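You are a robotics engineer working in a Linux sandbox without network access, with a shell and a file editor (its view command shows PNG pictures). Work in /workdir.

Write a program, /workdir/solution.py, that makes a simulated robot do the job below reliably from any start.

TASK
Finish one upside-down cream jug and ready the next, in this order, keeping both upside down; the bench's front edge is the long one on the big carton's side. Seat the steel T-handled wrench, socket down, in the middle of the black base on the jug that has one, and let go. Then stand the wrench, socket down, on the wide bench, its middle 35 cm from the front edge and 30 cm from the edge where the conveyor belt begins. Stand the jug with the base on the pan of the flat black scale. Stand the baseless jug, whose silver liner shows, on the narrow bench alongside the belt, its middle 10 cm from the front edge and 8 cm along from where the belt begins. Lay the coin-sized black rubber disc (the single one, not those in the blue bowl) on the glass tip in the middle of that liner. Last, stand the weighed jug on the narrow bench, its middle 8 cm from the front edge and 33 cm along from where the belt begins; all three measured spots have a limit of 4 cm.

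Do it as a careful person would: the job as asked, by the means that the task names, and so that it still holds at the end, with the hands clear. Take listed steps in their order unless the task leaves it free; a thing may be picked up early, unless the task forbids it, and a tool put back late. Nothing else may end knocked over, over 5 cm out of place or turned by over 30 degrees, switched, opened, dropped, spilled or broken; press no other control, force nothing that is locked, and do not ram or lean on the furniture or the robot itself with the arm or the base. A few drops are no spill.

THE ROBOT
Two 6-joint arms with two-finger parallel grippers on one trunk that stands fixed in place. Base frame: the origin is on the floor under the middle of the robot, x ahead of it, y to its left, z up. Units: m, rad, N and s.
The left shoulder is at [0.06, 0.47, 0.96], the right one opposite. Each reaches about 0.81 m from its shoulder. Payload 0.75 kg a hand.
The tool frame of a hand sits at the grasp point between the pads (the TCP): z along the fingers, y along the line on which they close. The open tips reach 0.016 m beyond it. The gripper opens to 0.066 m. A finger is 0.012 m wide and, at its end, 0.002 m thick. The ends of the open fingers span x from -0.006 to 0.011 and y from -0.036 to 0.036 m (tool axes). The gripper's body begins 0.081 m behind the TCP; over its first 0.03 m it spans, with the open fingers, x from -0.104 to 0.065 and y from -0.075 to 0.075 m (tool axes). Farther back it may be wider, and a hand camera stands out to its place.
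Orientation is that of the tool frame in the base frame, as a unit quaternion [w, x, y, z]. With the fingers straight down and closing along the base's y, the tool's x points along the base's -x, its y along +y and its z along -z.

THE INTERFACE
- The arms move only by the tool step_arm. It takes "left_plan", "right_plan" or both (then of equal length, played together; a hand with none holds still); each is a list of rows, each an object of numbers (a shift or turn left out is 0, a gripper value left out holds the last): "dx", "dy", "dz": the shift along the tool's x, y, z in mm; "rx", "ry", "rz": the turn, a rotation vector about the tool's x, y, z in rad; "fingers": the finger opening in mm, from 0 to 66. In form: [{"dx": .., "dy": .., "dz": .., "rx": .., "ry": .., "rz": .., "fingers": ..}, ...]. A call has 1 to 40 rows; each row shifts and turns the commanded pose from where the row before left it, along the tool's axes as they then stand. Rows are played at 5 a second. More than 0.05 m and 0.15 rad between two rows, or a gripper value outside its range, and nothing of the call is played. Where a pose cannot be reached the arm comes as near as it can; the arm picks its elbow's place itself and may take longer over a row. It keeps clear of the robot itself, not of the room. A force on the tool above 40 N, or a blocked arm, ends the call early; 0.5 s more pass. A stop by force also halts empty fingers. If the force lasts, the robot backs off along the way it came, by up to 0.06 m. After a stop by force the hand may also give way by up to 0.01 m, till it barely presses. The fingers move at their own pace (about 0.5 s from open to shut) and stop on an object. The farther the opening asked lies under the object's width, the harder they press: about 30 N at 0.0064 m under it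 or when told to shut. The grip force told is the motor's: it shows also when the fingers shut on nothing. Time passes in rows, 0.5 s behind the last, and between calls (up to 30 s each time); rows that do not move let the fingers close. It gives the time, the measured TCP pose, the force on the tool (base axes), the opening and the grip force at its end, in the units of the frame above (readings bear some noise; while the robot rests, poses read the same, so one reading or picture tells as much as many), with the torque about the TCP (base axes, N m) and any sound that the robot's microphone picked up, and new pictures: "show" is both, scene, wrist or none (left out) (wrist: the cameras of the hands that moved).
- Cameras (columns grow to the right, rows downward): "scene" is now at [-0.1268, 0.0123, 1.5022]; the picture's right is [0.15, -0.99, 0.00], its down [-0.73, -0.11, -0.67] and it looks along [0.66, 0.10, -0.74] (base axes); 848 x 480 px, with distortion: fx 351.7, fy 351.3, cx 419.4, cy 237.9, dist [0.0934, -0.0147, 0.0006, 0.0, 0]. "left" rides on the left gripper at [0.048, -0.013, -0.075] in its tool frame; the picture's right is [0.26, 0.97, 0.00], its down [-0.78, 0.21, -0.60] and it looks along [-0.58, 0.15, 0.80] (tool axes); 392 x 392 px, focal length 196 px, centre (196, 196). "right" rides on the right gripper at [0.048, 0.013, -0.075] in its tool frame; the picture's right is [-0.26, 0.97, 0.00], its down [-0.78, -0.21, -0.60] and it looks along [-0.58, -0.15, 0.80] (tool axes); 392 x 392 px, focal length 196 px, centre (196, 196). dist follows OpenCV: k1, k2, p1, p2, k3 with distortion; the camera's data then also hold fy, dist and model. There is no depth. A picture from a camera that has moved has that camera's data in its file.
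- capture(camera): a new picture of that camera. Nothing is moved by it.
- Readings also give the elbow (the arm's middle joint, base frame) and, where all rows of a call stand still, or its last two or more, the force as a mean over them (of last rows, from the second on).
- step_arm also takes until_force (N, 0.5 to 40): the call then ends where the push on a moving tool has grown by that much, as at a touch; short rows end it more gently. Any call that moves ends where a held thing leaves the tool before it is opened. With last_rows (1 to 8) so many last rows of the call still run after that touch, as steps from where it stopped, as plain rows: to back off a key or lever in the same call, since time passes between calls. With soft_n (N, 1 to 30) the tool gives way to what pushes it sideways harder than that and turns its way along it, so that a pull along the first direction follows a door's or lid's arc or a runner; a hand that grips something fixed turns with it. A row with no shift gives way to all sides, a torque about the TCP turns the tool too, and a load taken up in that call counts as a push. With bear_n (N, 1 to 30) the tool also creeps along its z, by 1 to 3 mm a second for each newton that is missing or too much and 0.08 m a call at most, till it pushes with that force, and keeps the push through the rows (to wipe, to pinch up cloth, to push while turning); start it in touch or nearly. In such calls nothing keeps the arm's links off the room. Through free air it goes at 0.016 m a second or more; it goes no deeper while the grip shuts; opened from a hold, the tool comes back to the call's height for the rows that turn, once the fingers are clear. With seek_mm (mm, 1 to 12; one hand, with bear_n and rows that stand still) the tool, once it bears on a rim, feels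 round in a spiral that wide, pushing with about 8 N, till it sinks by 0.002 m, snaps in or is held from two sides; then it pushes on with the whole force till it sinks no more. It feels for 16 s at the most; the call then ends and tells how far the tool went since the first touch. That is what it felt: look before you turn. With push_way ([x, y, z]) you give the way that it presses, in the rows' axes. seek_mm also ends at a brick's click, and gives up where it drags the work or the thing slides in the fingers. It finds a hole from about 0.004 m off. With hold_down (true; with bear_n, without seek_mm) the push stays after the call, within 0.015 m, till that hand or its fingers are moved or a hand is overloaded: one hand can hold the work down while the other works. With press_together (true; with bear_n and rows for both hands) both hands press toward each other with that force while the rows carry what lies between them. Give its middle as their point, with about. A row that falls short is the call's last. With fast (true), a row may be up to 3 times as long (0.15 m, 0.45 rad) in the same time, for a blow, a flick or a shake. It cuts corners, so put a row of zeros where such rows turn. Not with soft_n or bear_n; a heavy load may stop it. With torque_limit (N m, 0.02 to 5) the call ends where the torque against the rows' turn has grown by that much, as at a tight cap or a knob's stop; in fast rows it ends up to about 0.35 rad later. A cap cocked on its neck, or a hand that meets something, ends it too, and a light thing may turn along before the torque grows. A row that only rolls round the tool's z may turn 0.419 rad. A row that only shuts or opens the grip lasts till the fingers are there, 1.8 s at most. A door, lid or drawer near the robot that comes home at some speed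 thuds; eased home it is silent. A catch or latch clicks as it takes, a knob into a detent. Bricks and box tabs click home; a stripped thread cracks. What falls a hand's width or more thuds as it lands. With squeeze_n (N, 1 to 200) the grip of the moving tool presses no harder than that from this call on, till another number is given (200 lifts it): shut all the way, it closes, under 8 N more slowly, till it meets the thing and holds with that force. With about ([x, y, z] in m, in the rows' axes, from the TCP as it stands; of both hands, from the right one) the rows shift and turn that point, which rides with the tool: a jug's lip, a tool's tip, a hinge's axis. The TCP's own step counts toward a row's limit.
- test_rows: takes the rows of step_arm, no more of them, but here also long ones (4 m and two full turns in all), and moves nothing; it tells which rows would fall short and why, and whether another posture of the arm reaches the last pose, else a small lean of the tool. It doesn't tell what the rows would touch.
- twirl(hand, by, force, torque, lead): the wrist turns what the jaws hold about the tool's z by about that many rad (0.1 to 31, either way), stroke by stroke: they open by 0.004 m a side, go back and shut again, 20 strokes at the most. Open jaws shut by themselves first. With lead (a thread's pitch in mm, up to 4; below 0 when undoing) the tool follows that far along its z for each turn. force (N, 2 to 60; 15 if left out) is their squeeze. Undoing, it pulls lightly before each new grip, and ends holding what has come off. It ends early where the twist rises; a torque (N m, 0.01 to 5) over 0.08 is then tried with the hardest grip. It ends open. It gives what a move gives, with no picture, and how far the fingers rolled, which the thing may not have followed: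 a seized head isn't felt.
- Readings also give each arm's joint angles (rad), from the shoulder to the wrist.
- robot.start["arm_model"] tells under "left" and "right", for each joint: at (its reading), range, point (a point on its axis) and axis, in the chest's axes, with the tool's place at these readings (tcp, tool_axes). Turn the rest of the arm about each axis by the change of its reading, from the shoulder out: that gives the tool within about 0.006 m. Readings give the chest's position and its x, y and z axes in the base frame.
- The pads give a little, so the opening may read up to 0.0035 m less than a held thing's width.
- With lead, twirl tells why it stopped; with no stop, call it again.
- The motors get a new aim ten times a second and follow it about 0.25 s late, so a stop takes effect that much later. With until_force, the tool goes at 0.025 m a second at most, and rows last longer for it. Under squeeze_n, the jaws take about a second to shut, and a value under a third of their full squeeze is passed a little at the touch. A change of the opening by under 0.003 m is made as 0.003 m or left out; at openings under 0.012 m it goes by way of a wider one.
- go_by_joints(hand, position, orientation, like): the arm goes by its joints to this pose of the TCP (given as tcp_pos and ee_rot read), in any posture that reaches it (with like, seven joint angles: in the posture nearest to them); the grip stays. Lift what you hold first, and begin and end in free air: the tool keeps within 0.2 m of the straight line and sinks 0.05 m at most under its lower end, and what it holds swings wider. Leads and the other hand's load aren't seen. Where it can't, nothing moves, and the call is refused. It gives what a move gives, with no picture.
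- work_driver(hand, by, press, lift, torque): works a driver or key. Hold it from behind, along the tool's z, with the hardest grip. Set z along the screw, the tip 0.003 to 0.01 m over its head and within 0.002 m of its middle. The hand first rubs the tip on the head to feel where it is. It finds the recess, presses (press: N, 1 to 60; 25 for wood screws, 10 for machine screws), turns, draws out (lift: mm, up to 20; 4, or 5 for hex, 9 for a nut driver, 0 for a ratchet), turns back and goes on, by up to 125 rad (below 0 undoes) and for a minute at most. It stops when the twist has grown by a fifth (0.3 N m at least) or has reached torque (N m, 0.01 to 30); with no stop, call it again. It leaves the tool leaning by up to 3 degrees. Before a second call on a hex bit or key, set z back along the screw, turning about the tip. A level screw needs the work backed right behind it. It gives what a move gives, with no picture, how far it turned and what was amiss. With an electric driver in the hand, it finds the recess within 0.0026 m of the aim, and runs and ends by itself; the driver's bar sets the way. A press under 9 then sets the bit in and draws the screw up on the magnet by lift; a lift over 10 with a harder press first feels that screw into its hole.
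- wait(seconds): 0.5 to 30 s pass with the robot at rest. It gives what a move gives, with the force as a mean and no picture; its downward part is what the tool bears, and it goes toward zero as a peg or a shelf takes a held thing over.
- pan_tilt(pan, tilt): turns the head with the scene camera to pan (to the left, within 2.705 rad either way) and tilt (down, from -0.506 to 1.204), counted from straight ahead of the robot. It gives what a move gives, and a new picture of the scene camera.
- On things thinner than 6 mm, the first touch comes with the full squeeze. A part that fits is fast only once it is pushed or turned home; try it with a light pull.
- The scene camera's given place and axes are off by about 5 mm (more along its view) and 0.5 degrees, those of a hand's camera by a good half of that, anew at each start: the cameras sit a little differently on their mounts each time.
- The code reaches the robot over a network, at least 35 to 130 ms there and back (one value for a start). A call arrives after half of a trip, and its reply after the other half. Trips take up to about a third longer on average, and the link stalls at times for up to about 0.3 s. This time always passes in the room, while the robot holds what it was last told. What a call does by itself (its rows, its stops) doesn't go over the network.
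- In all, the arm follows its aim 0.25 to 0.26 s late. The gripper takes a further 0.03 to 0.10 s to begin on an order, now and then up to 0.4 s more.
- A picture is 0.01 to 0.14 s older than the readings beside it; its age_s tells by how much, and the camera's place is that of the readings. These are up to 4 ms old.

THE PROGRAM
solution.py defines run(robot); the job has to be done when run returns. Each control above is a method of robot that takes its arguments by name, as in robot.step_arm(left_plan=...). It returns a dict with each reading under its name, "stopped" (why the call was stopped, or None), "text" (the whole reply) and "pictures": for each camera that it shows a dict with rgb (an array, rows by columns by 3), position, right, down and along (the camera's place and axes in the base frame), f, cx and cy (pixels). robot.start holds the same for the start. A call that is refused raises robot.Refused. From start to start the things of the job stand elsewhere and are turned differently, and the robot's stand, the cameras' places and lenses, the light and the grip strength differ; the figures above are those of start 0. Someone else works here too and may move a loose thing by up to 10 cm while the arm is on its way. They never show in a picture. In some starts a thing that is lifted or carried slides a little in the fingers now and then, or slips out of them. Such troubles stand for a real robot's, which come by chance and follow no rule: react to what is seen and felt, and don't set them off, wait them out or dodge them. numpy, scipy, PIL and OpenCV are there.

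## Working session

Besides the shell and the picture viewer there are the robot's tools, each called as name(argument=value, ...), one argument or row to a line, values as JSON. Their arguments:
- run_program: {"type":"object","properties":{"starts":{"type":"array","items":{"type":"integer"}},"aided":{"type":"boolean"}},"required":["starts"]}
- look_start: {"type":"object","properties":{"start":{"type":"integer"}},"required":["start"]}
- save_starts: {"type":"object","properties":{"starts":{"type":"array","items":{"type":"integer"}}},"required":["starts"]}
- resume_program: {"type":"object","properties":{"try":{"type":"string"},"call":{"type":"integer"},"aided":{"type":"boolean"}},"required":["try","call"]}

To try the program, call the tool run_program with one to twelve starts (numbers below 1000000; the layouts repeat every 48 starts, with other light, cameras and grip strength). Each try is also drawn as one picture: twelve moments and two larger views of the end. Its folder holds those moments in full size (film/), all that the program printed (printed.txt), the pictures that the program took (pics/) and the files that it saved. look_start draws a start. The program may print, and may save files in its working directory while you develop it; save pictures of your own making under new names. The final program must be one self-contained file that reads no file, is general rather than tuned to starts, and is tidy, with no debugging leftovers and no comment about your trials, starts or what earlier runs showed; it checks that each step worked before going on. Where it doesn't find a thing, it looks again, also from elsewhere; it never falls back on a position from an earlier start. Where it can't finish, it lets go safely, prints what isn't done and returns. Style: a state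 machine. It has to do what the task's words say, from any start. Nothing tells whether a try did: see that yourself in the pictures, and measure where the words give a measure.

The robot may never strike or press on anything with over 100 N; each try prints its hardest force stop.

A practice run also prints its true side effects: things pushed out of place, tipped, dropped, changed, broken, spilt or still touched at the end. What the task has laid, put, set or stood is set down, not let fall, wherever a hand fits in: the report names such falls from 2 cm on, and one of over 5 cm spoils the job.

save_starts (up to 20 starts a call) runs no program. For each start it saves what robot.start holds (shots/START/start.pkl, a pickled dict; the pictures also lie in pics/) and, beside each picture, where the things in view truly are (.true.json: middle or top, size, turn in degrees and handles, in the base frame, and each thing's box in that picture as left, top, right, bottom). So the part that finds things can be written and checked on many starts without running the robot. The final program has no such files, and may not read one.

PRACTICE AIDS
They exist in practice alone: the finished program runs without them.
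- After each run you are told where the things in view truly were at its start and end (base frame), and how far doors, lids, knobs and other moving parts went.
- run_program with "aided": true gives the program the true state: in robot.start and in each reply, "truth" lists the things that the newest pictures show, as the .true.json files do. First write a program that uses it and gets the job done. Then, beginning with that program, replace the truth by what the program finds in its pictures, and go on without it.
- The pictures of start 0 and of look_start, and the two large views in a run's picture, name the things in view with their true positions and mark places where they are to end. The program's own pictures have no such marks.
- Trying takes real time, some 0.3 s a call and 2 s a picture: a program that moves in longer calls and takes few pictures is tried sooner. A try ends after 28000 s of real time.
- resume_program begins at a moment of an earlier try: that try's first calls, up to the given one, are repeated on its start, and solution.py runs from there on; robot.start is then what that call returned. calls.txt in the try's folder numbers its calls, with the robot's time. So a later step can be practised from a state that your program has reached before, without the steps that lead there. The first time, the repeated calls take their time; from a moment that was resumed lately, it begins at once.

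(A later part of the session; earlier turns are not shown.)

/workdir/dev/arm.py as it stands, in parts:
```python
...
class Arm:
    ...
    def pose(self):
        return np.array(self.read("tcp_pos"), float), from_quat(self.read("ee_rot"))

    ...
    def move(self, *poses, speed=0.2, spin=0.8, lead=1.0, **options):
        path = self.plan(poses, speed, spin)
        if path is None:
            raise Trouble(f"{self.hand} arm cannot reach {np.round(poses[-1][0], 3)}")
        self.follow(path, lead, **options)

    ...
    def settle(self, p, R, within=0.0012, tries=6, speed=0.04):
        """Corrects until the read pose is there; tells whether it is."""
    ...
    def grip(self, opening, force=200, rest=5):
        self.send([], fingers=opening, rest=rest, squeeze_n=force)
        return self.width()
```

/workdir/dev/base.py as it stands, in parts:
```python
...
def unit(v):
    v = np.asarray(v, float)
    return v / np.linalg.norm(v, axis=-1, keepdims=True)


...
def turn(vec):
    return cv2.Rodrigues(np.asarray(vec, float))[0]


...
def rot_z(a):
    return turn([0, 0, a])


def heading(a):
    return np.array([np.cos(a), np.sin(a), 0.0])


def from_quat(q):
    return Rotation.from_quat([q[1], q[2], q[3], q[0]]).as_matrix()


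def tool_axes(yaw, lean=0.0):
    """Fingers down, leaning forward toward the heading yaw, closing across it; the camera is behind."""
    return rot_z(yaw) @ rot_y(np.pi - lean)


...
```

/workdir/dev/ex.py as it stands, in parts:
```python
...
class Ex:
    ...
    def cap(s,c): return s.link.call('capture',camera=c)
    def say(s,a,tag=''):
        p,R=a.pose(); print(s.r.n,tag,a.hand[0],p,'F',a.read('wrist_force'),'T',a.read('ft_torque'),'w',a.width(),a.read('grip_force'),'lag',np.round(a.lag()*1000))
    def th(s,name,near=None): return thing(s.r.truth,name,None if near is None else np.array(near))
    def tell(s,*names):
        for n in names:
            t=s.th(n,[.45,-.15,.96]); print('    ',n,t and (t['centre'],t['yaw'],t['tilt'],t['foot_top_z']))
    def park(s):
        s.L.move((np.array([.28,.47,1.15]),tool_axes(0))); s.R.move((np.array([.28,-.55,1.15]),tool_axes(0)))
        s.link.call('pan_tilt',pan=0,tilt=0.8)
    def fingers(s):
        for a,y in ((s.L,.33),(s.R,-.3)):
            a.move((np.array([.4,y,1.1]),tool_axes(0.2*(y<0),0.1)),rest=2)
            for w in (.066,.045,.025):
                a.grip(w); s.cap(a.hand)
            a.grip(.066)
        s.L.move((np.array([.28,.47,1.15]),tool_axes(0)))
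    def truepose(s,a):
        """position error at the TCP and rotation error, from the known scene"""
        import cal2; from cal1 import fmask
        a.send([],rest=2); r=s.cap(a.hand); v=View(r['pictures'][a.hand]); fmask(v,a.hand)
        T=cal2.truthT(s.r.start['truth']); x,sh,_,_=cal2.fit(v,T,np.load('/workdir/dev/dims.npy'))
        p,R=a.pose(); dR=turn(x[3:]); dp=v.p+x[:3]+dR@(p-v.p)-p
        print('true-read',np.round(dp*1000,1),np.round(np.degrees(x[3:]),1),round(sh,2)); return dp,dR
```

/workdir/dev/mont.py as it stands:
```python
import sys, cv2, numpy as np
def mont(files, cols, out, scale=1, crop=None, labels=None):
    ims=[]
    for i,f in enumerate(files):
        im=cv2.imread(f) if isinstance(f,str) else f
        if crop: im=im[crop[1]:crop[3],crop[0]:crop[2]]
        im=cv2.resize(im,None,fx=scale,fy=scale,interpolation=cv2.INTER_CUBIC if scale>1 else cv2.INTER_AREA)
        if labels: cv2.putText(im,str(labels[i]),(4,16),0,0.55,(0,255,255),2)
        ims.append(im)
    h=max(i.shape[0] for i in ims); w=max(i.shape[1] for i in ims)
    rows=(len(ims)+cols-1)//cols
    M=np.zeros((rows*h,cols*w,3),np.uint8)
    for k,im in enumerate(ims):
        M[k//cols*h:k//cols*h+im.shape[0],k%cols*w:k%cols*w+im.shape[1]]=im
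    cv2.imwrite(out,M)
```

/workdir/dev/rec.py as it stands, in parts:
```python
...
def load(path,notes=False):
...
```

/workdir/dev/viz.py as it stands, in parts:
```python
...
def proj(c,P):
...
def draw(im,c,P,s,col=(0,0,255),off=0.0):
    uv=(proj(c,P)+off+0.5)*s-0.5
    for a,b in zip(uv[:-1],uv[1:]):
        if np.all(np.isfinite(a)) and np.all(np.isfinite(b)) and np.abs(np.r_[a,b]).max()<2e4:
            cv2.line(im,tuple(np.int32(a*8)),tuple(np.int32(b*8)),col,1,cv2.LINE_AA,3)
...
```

```bash
cd /workdir; cat $(ls -td runs/*/ | head -1)out.txt
```

```text
true-read [ 8.6 -3.1 -1.8] [-0.9  2.1 -0.9] 0.75
31 False r [ 0.3361 -0.1523  1.0109] F [-5.8, -7.1, -3.4] T [-0.04, -0.1, -0.02] w 0.044 0.0 lag [-2. -7.  7.  2. -1. -2.]
36 True r [ 0.3374 -0.1542  0.9844] F [-10.1, -11.5, -4.5] T [0.26, -0.21, -0.01] w 0.044 0.1 lag [ 0. -8.  1.  3.  3. -1.]
39  r [ 0.3377 -0.1539  0.9846] F [-8.7, -10.4, 0.5] T [0.11, 0.02, -0.02] w 0.0227 33.3 lag [ 0. -6. -2.  3.  5. -1.]
     jug base ([0.374, -0.126, 0.961], 78.0, 1, [0.945, 0.977])
     based vacuum jug ([0.381, -0.1, 0.843], 78.0, 1, [0.719, 0.966])
42  r [ 0.3389 -0.1533  0.9857] F [7.4, 10.8, -4.9] T [-0.38, 0.44, -0.08] w 0.0227 32.6 lag [ 2. 42.  3.  6.  8. -1.]
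     jug base ([0.375, -0.125, 0.962], 78.0, 1, [0.946, 0.977])
     based vacuum jug ([0.382, -0.099, 0.843], 78.0, 1, [0.72, 0.966])
45  r [ 0.3376 -0.1541  1.0015] F [1.9, 1.5, -13.7] T [-0.2, -0.01, 0.07] w 0.0228 32.6 lag [-3. 38. 15. -4.  4.  1.]
     jug base ([0.374, -0.126, 0.977], 78.0, 1, [0.961, 0.993])
     based vacuum jug ([0.38, -0.099, 0.859], 78.0, 1, [0.735, 0.983])
48  r [ 0.3393 -0.1533  1.0148] F [-4.2, -4.9, -6.9] T [-0.33, 0.45, -0.02] w 0.0228 33.0 lag [-3.  8.  8.  4.  4. -1.]
     jug base ([0.376, -0.125, 0.991], 78.0, 1, [0.975, 1.007])
     based vacuum jug ([0.382, -0.098, 0.872], 78.0, 1, [0.748, 0.996])
     jug base ([0.373, -0.119, 0.96], 79.0, 0, [0.946, 0.974])
     based vacuum jug ([0.378, -0.095, 0.841], 79.0, 0, [0.72, 0.962])
```

```bash
cd /workdir; cat > dev/show.py <<'E'
import sys,glob,os; sys.path.insert(0,'dev')
from rec import *; from mont import mont
# usage: show.py run cols scale n1 n2 ...   (call numbers; suffix s/l/r picks camera)
run=sys.argv[1]
if run=='last': run=max(glob.glob('runs/*/'),key=os.path.getmtime)
elif not run.startswith('runs'): run=glob.glob('runs/'+run+'*')[0]
L=load(run); cols=int(sys.argv[2]); sc=float(sys.argv[3]); ims=[];lab=[]
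if len(sys.argv)==4: print([f"{i}{c[0]}" for i,(n,k,r) in enumerate(L) for c in r.get('pictures',{})]); sys.exit()
for a in sys.argv[4:]:
    i=int(a.rstrip('slr'))
    for c,p in L[i][2]['pictures'].items():
        if a[-1].isdigit() or a[-1]==c[0]:
            im=np.uint8(255*(p['rgb'][...,::-1]/255.)**.75)
            if c=='scene': im=cv2.resize(im[100:380,270:620],(490,392),interpolation=cv2.INTER_CUBIC)[:,49:441]
            ims.append(im); lab.append(f'{i}{c[0]}')
mont(ims,cols,'view/a.png',scale=sc,labels=lab)
E
python3 dev/show.py last 1 1; python3 dev/show.py last 4 1.1 32 37 48 49
```

```text
['0s', '0r', '0l', '3s', '6l', '8l', '10l', '14r', '16r', '18r', '23r', '32r', '37r', '39s', '42s', '45s', '48s', '49r', '53s']
```

View /workdir/view/a.png

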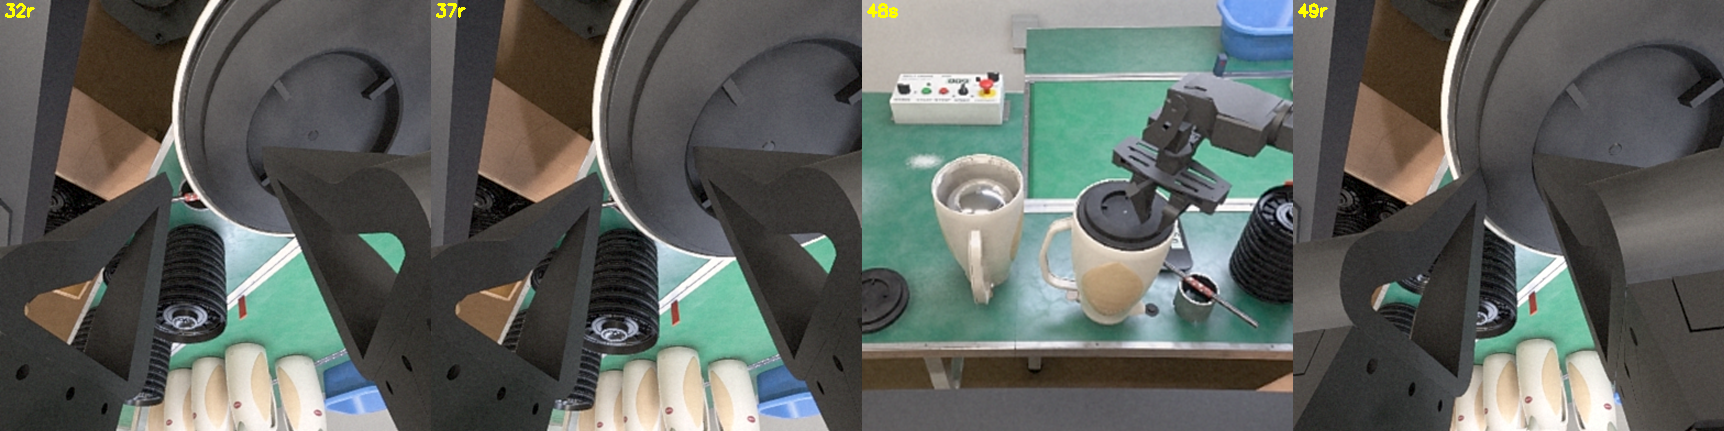

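```bash
cd /workdir; cat > dev/gshape.py <<'E'
import sys; sys.path.insert(0,'dev')
from vis import *; from rec import *; import viz,pickle,itertools
from mont import mont
B=[((-.028,-.075,-.112),(.032,.075,-.081)),((-.104,-.024,-.125),(-.028,.024,-.081)),((.035,-.002,-.095),(.065,.028,-.068)),((-.03,-.025,-.2),(.03,.025,-.112))]
def boxes(im,c,p,R,s,h):
    for (lo,hi),col in zip(B,[(0,0,255),(0,255,0),(255,0,0),(0,255,255)]):
        C=np.array(list(itertools.product(*zip(lo,hi))))
        if h=='left': C[:,1]*=-1
        for i in range(8):
            for j in range(i):
                if (C[i]!=C[j]).sum()==1: viz.draw(im,c,viz.seg(p+R@C[i],p+R@C[j],4),s,col,-.5)
ims=[]
L=load('runs/007_start4'); L4=pickle.load(open('runs/004_start0/log.pkl','rb'))
for r,rp,h in [(L[0][2],L[0][2],'right'),(L[47][2],L[48][2],'right'),(L4[7][1],L4[7][1],'right'),(L4[18][1],L4[18][1],'left')]:
    c=rp['pictures']['scene']; s=4; im=viz.up(c,s,.55); p=np.array(r[h+'_tcp_pos']); R=from_quat(r[h+'_ee_rot'])
    boxes(im,c,p,R,s,h); u=np.int32(viz.proj(c,p-R[:,2]*.08)[0]*s); u=np.maximum(u,380)
    ims.append(im[u[1]-330:u[1]+330,u[0]-380:u[0]+380])
mont(ims,2,'view/a.png')
E
python3 dev/gshape.py
```

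```text
(no output)
```

View /workdir/view/a.png

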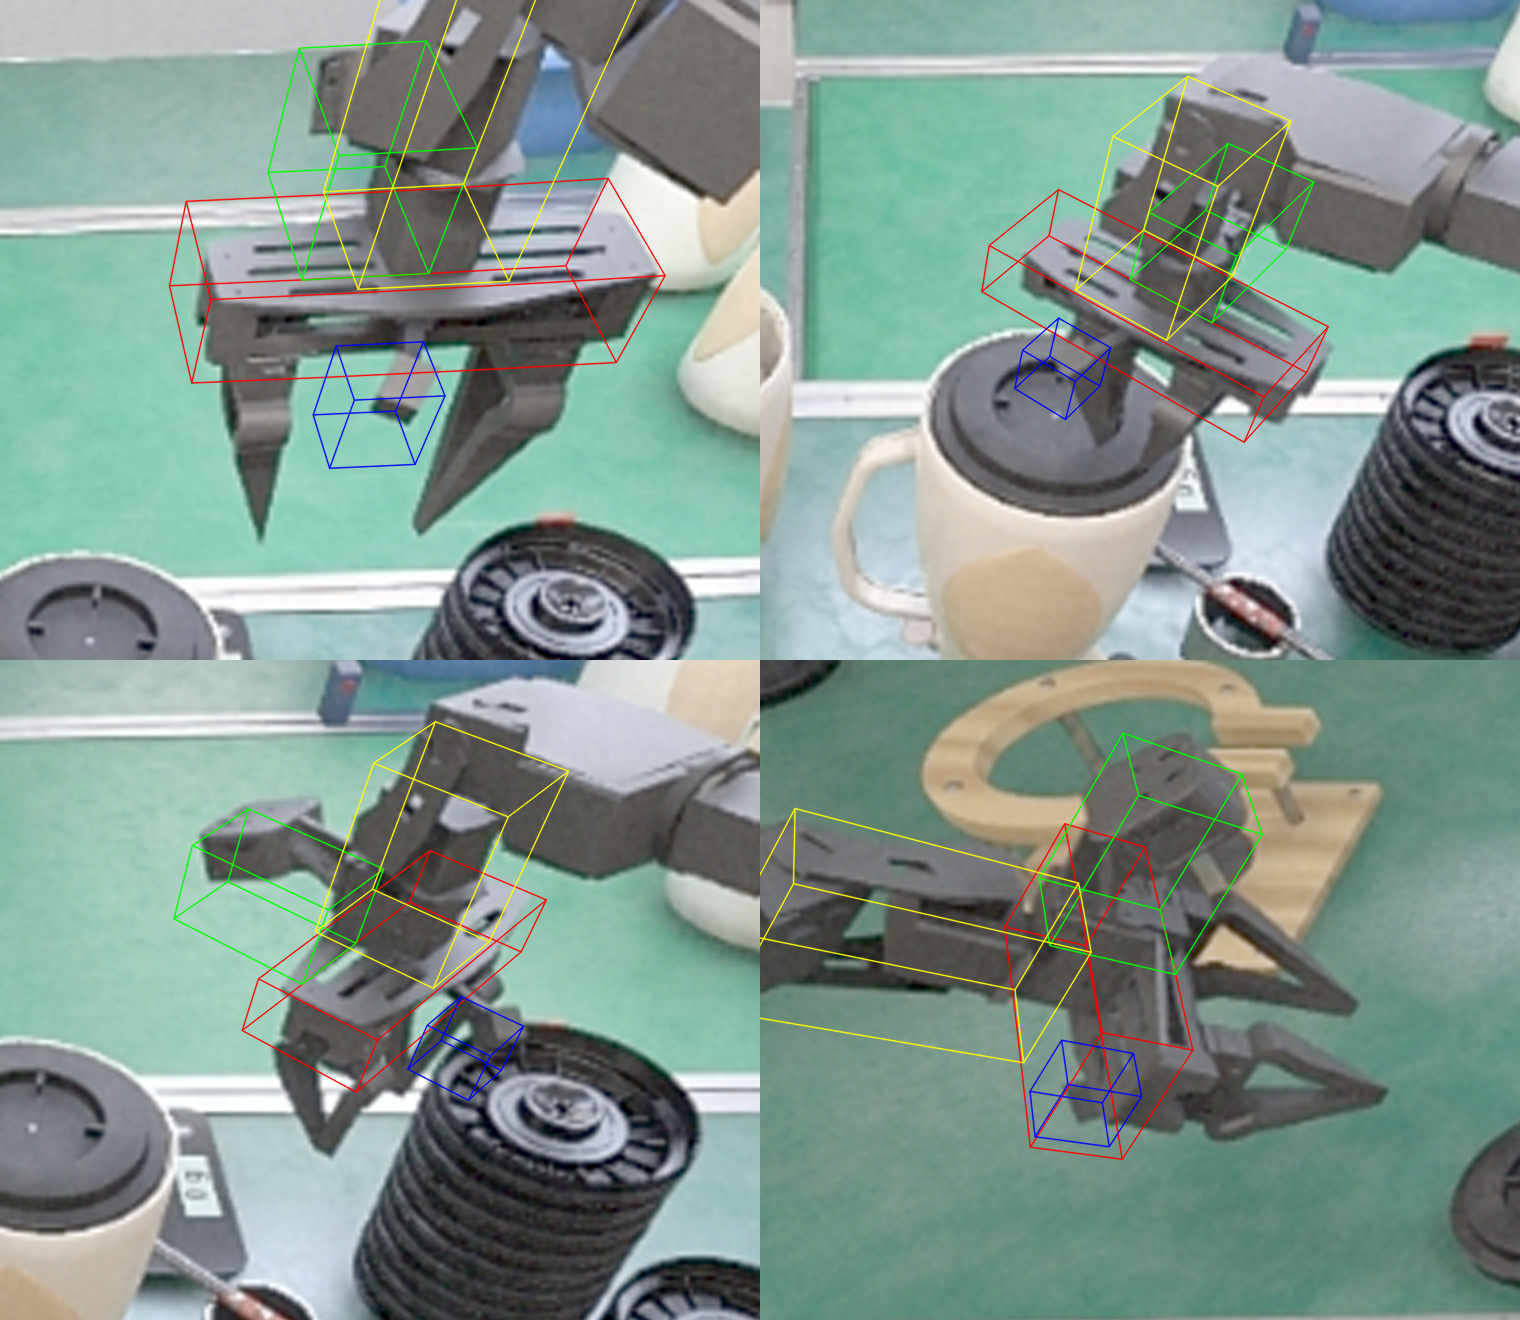

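```bash
cd /workdir; cat > solution.py <<'E'
import sys; sys.path.insert(0,'/workdir/dev')
from ex import *
def run(robot):
    e=Ex(robot); e.park(); e.fingers(); a=e.R
    c=np.array(e.th('jug base',[.4,-.12,.96])['centre']); c[2]=.974
    w=np.array(e.th('socket wrench')['centre']); w[2]=.786
    R0=tool_axes(np.radians(44),.35)
    a.move((w+[0,0,.27],R0)); dp,dR=e.truepose(a)
    a.move((w+[0,0,.12],R0),rest=2);e.cap('right')
    R=dR.T@R0; g=w-dp
    a.move((g+[0,0,.05],R),rest=2);e.cap('right')
    a.grip(.032); e.say(a,a.settle(g+[0,0,.03],R)); e.cap('right')
    a.move((g+[0,0,.003],R),speed=.03); e.say(a,a.settle(g+[0,0,.003],R)); e.cap('right')
    a.grip(0); e.cap('right'); e.say(a); e.tell('socket wrench')
    a.move((g+[0,0,.05],R),speed=.05); e.cap('right'); e.say(a); e.tell('socket wrench')
    a.move((g+[0,0,.30],R),speed=.1); e.cap('right'); e.say(a); e.tell('socket wrench')
    def wp():
        e.cap('right'); t=e.th('socket wrench'); H=np.array(t['handles']); d=H[1]-H[0]; m=H.mean(0); cc=np.array(t['centre'])
        up=unit(m-cc); return cc-up*.036,np.arctan2(d[1],d[0]),np.arcsin(d[2]/np.linalg.norm(d)),up,t
    def align(goal,yaw):
        for i in range(4):
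            f,y,pi,up,t=wp(); p,R=a.pose(); dR=rot_z(yaw-y)@turn(heading(y+np.pi/2)*pi)
            print('   foot err',np.round((f-goal)*1000,1),'yaw',np.degrees(y-yaw).round(1),'pitch',np.degrees(pi).round(1),up,t['tilt'])
            if np.linalg.norm(f-goal)<.0012 and abs(y-yaw)<.02: break
            p=goal+dR@(p-f); R=dR@R; a.move((p,R),speed=.08); a.settle(p,R,within=.0008)
    align(c+[0,0,.03],np.radians(33))
    for off,dy in [((0,0),0),((0,0),5),((0,0),10),((0,0),25),((.002,0),0),((0,.002),0),((.004,0),0),((0,0),0)]:
        print('TRY',off,dy)
        c=np.array(e.th('jug base',[.4,-.12,.96])['centre']); c[2]=.974
        align(c+[off[0],off[1],.004],np.radians(33+dy)); p,R=a.pose()
        for dz in (.006,.012,.02):
            a.move((p-[0,0,dz],R),speed=.015); e.say(a); e.cap('right'); e.tell('socket wrench')
        e.tell('jug base')
        if (off,dy)==((0,0),0): e.cap('scene')
        a.move((p+[0,0,.006],R),speed=.03)
E
```

```text
(no output)
```

run_program(
  starts=[4],
  aided=true,
)

```text
start 4: the program ran to its end; ended at 302 s after 293 calls; force stops 0; side effects: wrench is still touched; picture: runs/008_start4/film.png
truly, at the start (base frame, m): socket wrench middle [0.388, -0.288, 0.756], turned -136.0 degrees; jug base middle [0.378, -0.122, 0.96], turned 78.0 degrees; based vacuum jug middle [0.383, -0.098, 0.841], turned 78.0 degrees; baseless vacuum jug middle [0.454, 0.11, 0.841], turned 180.0 degrees; rubber tip guard middle [0.38, -0.21, 0.724], turned -90.0 degrees; glass tip of the liner top [0.479, 0.11, 0.943], turned 60.0 degrees; jug base middle [0.459, -0.45, 0.896], turned -52.0 degrees; jug base middle [0.461, -0.45, 0.878], turned 80.0 degrees; jug base middle [0.461, -0.45, 0.86], turned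 -171.0 degrees; jug base middle [0.46, -0.45, 0.842], turned 35.0 degrees; jug lid middle [0.379, -0.119, 0.729], turned to 0.0 degrees (shut 0.0, open 70.0); jug base middle [0.461, -0.45, 0.824], turned 156.0 degrees; jug base middle [0.46, -0.45, 0.806], turned 62.0 degrees; jug lid middle [0.476, 0.11, 0.729], turned to 0.0 degrees (shut 0.0, open 70.0)
truly, at the end (base frame, m): socket wrench middle [0.368, -0.124, 1.013], turned -147.0 degrees; jug base middle [0.369, -0.122, 0.96], turned 91.0 degrees; end bench top [0.73, 0.8, 0.72], turned -90.0 degrees; based vacuum jug middle [0.368, -0.097, 0.841], turned 91.0 degrees; baseless vacuum jug middle [0.454, 0.11, 0.841], turned 180.0 degrees; rubber tip guard middle [0.38, -0.21, 0.724], turned -90.0 degrees; glass tip of the liner top [0.479, 0.11, 0.943], turned 60.0 degrees; jug lid middle [0.368, -0.119, 0.729], turned to 0.0 degrees (shut 0.0, open 70.0); kitchen scale middle [0.55, -0.2, 0.729], turned 0.0 degrees; jug base middle [0.459, -0.45, 0.896], turned -52.0 degrees; jug base middle [0.461, -0.45, 0.878], turned 80.0 degrees; jug base middle [0.461, -0.45, 0.86], turned -171.0 degrees; jug base middle [0.46, -0.45, 0.842], turned 35.0 degrees; jug lid middle [0.476, 0.11, 0.729], turned to 0.0 degrees (shut 0.0, open 70.0); jug base middle [0.461, -0.45, 0.824], turned 156.0 degrees; jug base middle [0.46, -0.45, 0.806], turned 62.0 degrees
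truly, parts that move: jug lid turns from 0 (shut) to 70 (open) degrees: 0 at the start, 0 to 0 on the way, 0 at the end; jug lid turns from 0 (shut) to 70 (open) degrees: 0 at the start, 0 to 0 on the way, 0 at the end; jug lid turns from 0 (shut) to 70 (open) degrees: 0 at the start, 0 to 0 on the way, 0 at the end; kitchen scale tare button slides from 0 (shut) to 2 (open) mm: -0 at the start, -0 to -0 on the way, -0 at the end; jug lid turns from 0 (shut) to 70 (open) degrees: 0 at the start, 0 to 0 on the way, 0 at the end; jug lid turns from 0 (shut) to 70 (open) degrees: 0 at the start, 0 to 0 on the way, 0 at the end; jug lid turns from 0 (shut) to 70 (open) degrees: 0 at the start, 0 to 0 on the way, 0 at the end; jug lid turns from 0 (shut) to 70 (open) degrees: 0 at the start, 0 to 0 on the way, 0 at the end
```

```bash
cd /workdir; cat $(ls -td runs/*/ | head -1)out.txt | cut -c1-130 | sed 's/ T \[[^]]*\]//'; python3 dev/show.py last 1 1
```

```text
true-read [ 5.2 -2.2  1.1] [ 1.2  0.7 -0.9] 0.42
29 True r [ 0.3834 -0.2853  0.8147] F [1.8, 1.7, 8.0] w 0.032 0.1 lag [  3. -14.  -8.  18.   7. -16.]
31 True r [ 0.3827 -0.2868  0.7876] F [0.7, 1.2, 7.0] w 0.032 0.1 lag [ -1. -15.  -3.  37.   3. -38.]
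34  r [ 0.3828 -0.2878  0.7866] F [-2.6, -1.1, 3.9] w 0.0073 32.9 lag [ -3. -13.  -3.  37.   3. -42.]
     socket wrench ([0.387, -0.287, 0.756], -136.0, 0, [0.72, 0.792])
36  r [ 0.3818 -0.2888  0.8288] F [1.5, -1.0, -17.5] w 0.0073 32.8 lag [ -5.  32.   8.  26.   4. -26.]
     socket wrench ([0.386, -0.289, 0.798], -137.0, 1, [0.761, 0.835])
38  r [ 0.3849 -0.2897  1.0851] F [1.6, 0.4, -13.2] w 0.0073 32.9 lag [ -9.  31.   8.   9.   2. -15.]
     socket wrench ([0.389, -0.29, 1.054], -137.0, 1, [1.016, 1.093])
   foot err [  11.6 -168.    14. ] yaw 10.1 pitch 0.8 [-0.0161 -0.      0.9999] 1
   foot err [ 5.8 -8.4  0.1] yaw -0.6 pitch -0.4 [-0.049   0.0654  0.9967] 3
   foot err [-2.4  2.8 -1. ] yaw 0.5 pitch -0.4 [-0.0164  0.0328  0.9993] 3
   foot err [-2.4  1.4  1. ] yaw -0.3 pitch 0.0 [-0.0161  0.0161  0.9997] 2
TRY (0, 0) 0
   foot err [ 0.6 -0.6 23. ] yaw -0.3 pitch 0.0 [-0.0161  0.0161  0.9997] 2
   foot err [-1.  -1.2  1. ] yaw 0.3 pitch 0.0 [0.     0.0333 0.9994] 2
   foot err [ 1.6 -0.7 -1. ] yaw -0.3 pitch 0.0 [-0.0161  0.0483  0.9987] 3
   foot err [ 0.6 -0.8  0. ] yaw -0.3 pitch -0.4 [-0.0164  0.0491  0.9987] 2
87  r [ 0.3711 -0.1151  1.0385] F [12.5, 16.7, 0.8] w 0.0073 33.0 lag [-1. 36. -3.  8.  4. -8.]
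     socket wrench ([0.378, -0.121, 1.007], -147.0, 3, [0.969, 1.045])
89  r [ 0.3701 -0.1152  1.0367] F [1.1, -1.6, 1.0] w 0.0073 33.0 lag [-2.  0. -8.  1. 10. -1.]
     socket wrench ([0.378, -0.121, 1.005], -148.0, 3, [0.968, 1.043])
91  r [ 0.3723 -0.1125  1.0315] F [7.1, 8.6, 13.8] w 0.0072 33.0 lag [ -1.  -5. -15.  -5.   6.   5.]
     socket wrench ([0.379, -0.118, 1.0], -147.0, 1, [0.963, 1.038])
     jug base ([0.379, -0.119, 0.96], 78.0, 1, [0.946, 0.975])
TRY (0, 0) 5
   foot err [-4.6 -1.2  0. ] yaw -5.0 pitch -0.8 [0.0161 0.0322 0.9994] 1
   foot err [ 0.6 -0.6  0. ] yaw -0.3 pitch 0.0 [-0.0161  0.0161  0.9997] 1
104  r [ 0.372  -0.1168  1.0401] F [3.8, 6.3, 1.9] w 0.0072 33.0 lag [ 1. 12. -5.  0.  9. -3.]
     socket wrench ([0.379, -0.122, 1.009], -142.0, 1, [0.973, 1.046])
106  r [ 0.3732 -0.1158  1.0386] F [8.9, 11.3, 9.4] w 0.0072 33.0 lag [ -2.  12. -18.  -4.   9.  -4.]
     socket wrench ([0.379, -0.121, 1.008], -142.0, 1, [0.97, 1.046])
108  r [ 0.3729 -0.1162  1.0377] F [9.6, 11.0, 18.1] w 0.0072 33.0 lag [ -5.  -9. -27.   0.   2.  -2.]
     socket wrench ([0.379, -0.121, 1.008], -142.0, 1, [0.97, 1.045])
     jug base ([0.378, -0.122, 0.96], 78.0, 0, [0.946, 0.974])
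TRY (0, 0) 10
   foot err [-0.4 -1.  -4. ] yaw -5.0 pitch 0.0 [-0.0167  0.      0.9999] 0
   foot err [-2.6  0.   0. ] yaw 0.1 pitch 0.0 [0.0167 0.     0.9999] 0
   foot err [1.  0.6 0. ] yaw -0.5 pitch 0.0 [ 0.     -0.0167  0.9999] 0
124  r [ 0.3705 -0.1186  1.0388] F [9.3, 12.4, 0.3] w 0.0072 33.4 lag [ 4. 27. -4. -2.  1. -5.]
     socket wrench ([0.376, -0.123, 1.009], -137.0, 1, [0.971, 1.048])
126  r [ 0.3715 -0.1176  1.0381] F [9.0, 12.2, 15.4] w 0.0072 33.4 lag [  1.  -7. -14.  -6.  -5.  -8.]
     socket wrench ([0.377, -0.122, 1.009], -137.0, 2, [0.969, 1.048])
128  r [ 0.3707 -0.1191  1.037 ] F [8.1, 9.0, 19.7] w 0.0072 33.2 lag [ -2. -29. -22.  -0. -10.  -4.]
     socket wrench ([0.376, -0.124, 1.009], -137.0, 1, [0.97, 1.048])
     jug base ([0.377, -0.122, 0.96], 80.0, 0, [0.946, 0.975])
TRY (0, 0) 25
   foot err [-1.  -2.6 -4. ] yaw -15.5 pitch -0.8 [0.     0.0167 0.9999] 1
   foot err [-2.6 -1.2  2. ] yaw 0.2 pitch -0.8 [0.0167 0.0333 0.9993] 1
   foot err [-2.6  2.2  0. ] yaw 0.2 pitch 0.0 [ 0.0167 -0.0333  0.9993] 1
   foot err [ 1. -3. -2.] yaw -0.2 pitch -0.4 [0. 0. 1.] 1
163  r [ 0.3685 -0.1219  1.0352] F [11.9, 13.6, 5.4] w 0.0063 33.0 lag [-2. 24. -3.  1.  1. -4.]
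     socket wrench ([0.373, -0.124, 1.01], -122.0, 0, [0.974, 1.046])
165  r [ 0.3676 -0.1196  1.0342] F [7.9, 8.6, 16.5] w 0.0063 32.6 lag [ -1. -11. -14.   7.   6.  -6.]
     socket wrench ([0.373, -0.123, 1.009], -122.0, 2, [0.972, 1.047])
167  r [ 0.3677 -0.12    1.0288] F [2.4, 6.8, 19.4] w 0.0053 33.1 lag [  7. -28. -17.   8.  -0.  -8.]
     socket wrench ([0.373, -0.123, 1.009], -122.0, 2, [0.972, 1.047])
     jug base ([0.368, -0.121, 0.96], 94.0, 0, [0.946, 0.974])
TRY (0.002, 0) 0
   foot err [ 4.6 -4.4 -4. ] yaw 24.3 pitch 0.4 [-0.0164 -0.0164  0.9997] 1
   foot err [ 2.6 -0.6 -1. ] yaw -0.3 pitch 0.0 [-0.0161  0.0161  0.9997] 2
   foot err [ 1.2 -0.2  0. ] yaw 0.3 pitch 0.4 [-0.0328  0.0328  0.9989] 2
186  r [ 0.3641 -0.1154  1.0288] F [3.6, 4.7, 9.6] w 0.0052 32.9 lag [-1. -8.  0. -4. -4. -0.]
     socket wrench ([0.372, -0.12, 1.009], -147.0, 1, [0.971, 1.048])
188  r [ 0.3641 -0.115   1.0283] F [7.9, 7.5, 19.0] w 0.0052 32.6 lag [ -7. -15. -12.  -2.  -4.  -5.]
     socket wrench ([0.371, -0.119, 1.009], -147.0, 1, [0.971, 1.048])
190  r [ 0.3631 -0.1169  1.0208] F [7.3, 6.1, 20.1] w 0.0039 33.2 lag [ -5. -29. -14.  -6.  -6.  -1.]
     socket wrench ([0.37, -0.121, 1.009], -147.0, 2, [0.969, 1.049])
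     jug base ([0.369, -0.122, 0.96], 91.0, 0, [0.946, 0.974])
TRY (0, 0.002) 0
   foot err [-2. -2. -4.] yaw 0.3 pitch -0.4 [0. 0. 1.] 1
   foot err [ 0.  0. -3.] yaw 0.3 pitch 0.0 [0. 0. 1.] 0
   foot err [ 1. -1. -1.] yaw -0.8 pitch 0.4 [0. 0. 1.] 0
   foot err [0. 1. 0.] yaw 0.3 pitch 0.0 [0. 0. 1.] 0
218  r [ 0.3622 -0.114   1.0214] F [4.6, 4.4, 6.7] w 0.0037 33.0 lag [-2. -3. -4. -1.  1. -8.]
     socket wrench ([0.369, -0.118, 1.01], -147.0, 1, [0.972, 1.047])
220  r [ 0.3629 -0.1145  1.0207] F [1.9, 4.8, 11.7] w 0.0037 33.3 lag [ -2. -14.  -7.  -6.  -3.  -4.]
     socket wrench ([0.369, -0.118, 1.009], -147.0, 2, [0.971, 1.048])
222  r [ 0.3631 -0.1146  1.017 ] F [4.5, 6.5, 22.6] w 0.0031 33.1 lag [ -3. -31. -17.  -6.  -3.   2.]
     socket wrench ([0.369, -0.118, 1.009], -147.0, 2, [0.97, 1.048])
     jug base ([0.369, -0.121, 0.96], 91.0, 0, [0.946, 0.974])
TRY (0.004, 0) 0
   foot err [-5.   3.2 -5. ] yaw 0.3 pitch 0.4 [ 0.     -0.0328  0.9995] 2
   foot err [-0.6 -0.8  1. ] yaw 0.0 pitch 0.4 [ 0.0164 -0.0328  0.9993] 2
   foot err [ 0.4 -1.4  1. ] yaw -0.3 pitch 0.0 [ 0.0167 -0.0167  0.9997] 2
   foot err [-1.2  0.   0. ] yaw 0.3 pitch 0.0 [0.0322 0.     0.9995] 2
247  r [ 0.365  -0.1182  1.0169] F [10.5, 13.4, 9.3] w 0.003 32.9 lag [ -2.  10.  -4.  -2.   4. -11.]
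     socket wrench ([0.372, -0.121, 1.009], -147.0, 1, [0.971, 1.048])
249  r [ 0.3642 -0.1176  1.0165] F [1.7, 3.4, 6.8] w 0.0029 32.4 lag [  1.  -6.  -6.   0.   0. -10.]
     socket wrench ([0.371, -0.121, 1.009], -147.0, 1, [0.971, 1.048])
251  r [ 0.3643 -0.1179  1.0149] F [1.1, 4.4, 17.0] w 0.0026 33.9 lag [  6. -33. -10.   2.  -5.  -6.]
     socket wrench ([0.371, -0.122, 1.009], -147.0, 1, [0.97, 1.048])
     jug base ([0.369, -0.122, 0.96], 91.0, 0, [0.946, 0.974])
TRY (0, 0) 0
   foot err [ 2. -1. -4.] yaw 0.3 pitch 0.0 [0. 0. 1.] 1
   foot err [ 0.6 -3.6 -3. ] yaw -0.3 pitch -0.4 [-0.0164  0.0164  0.9997] 1
   foot err [-0.4 -0.6 -4. ] yaw -0.3 pitch -0.4 [-0.0164  0.0164  0.9997] 1
   foot err [-3.  0. -1.] yaw 0.3 pitch 0.0 [0. 0. 1.] 2
286  r [ 0.3632 -0.1198  1.0155] F [13.6, 18.2, 2.6] w 0.0026 33.2 lag [ 1. 35. -5. -2.  6. -5.]
     socket wrench ([0.371, -0.123, 1.01], -147.0, 1, [0.972, 1.047])
288  r [ 0.3633 -0.1189  1.0145] F [8.0, 8.7, 12.0] w 0.0026 32.9 lag [-5. -4. -5. -1. -1. -4.]
     socket wrench ([0.371, -0.122, 1.009], -147.0, 2, [0.97, 1.048])
290  r [ 0.3633 -0.1189  1.0141] F [9.6, 9.4, 19.9] w 0.0026 33.1 lag [ -3. -23. -13.  -5.  -1.  -3.]
     socket wrench ([0.371, -0.122, 1.009], -147.0, 2, [0.97, 1.048])
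     jug base ([0.369, -0.122, 0.96], 91.0, 0, [0.946, 0.974])
['0s', '0r', '0l', '3s', '6l', '8l', '10l', '14r', '16r', '18r', '23r', '25r', '27r', '30r', '32r', '34r', '36r', '38r', '39r', '47r', '55r', '63r', '71r', '77r', '81r', '86r', '88r', '90r', '92r', '93s', '95r', '103r', '105r', '107r', '109r', '111r', '117r', '123r', '125r', '127r', '129r', '131r', '139r', '147r', '155r', '164r', '166r', '168r', '170r', '178r', '185r', '187r', '189r', '191r', '193r', '201r', '209r', '217r', '219r', '221r', '223r', '225r', '233r', '238r', '246r', '248r', '250r', '252r', '254r', '262r', '270r', '278r', '287r', '289r', '291r', '292s']
```

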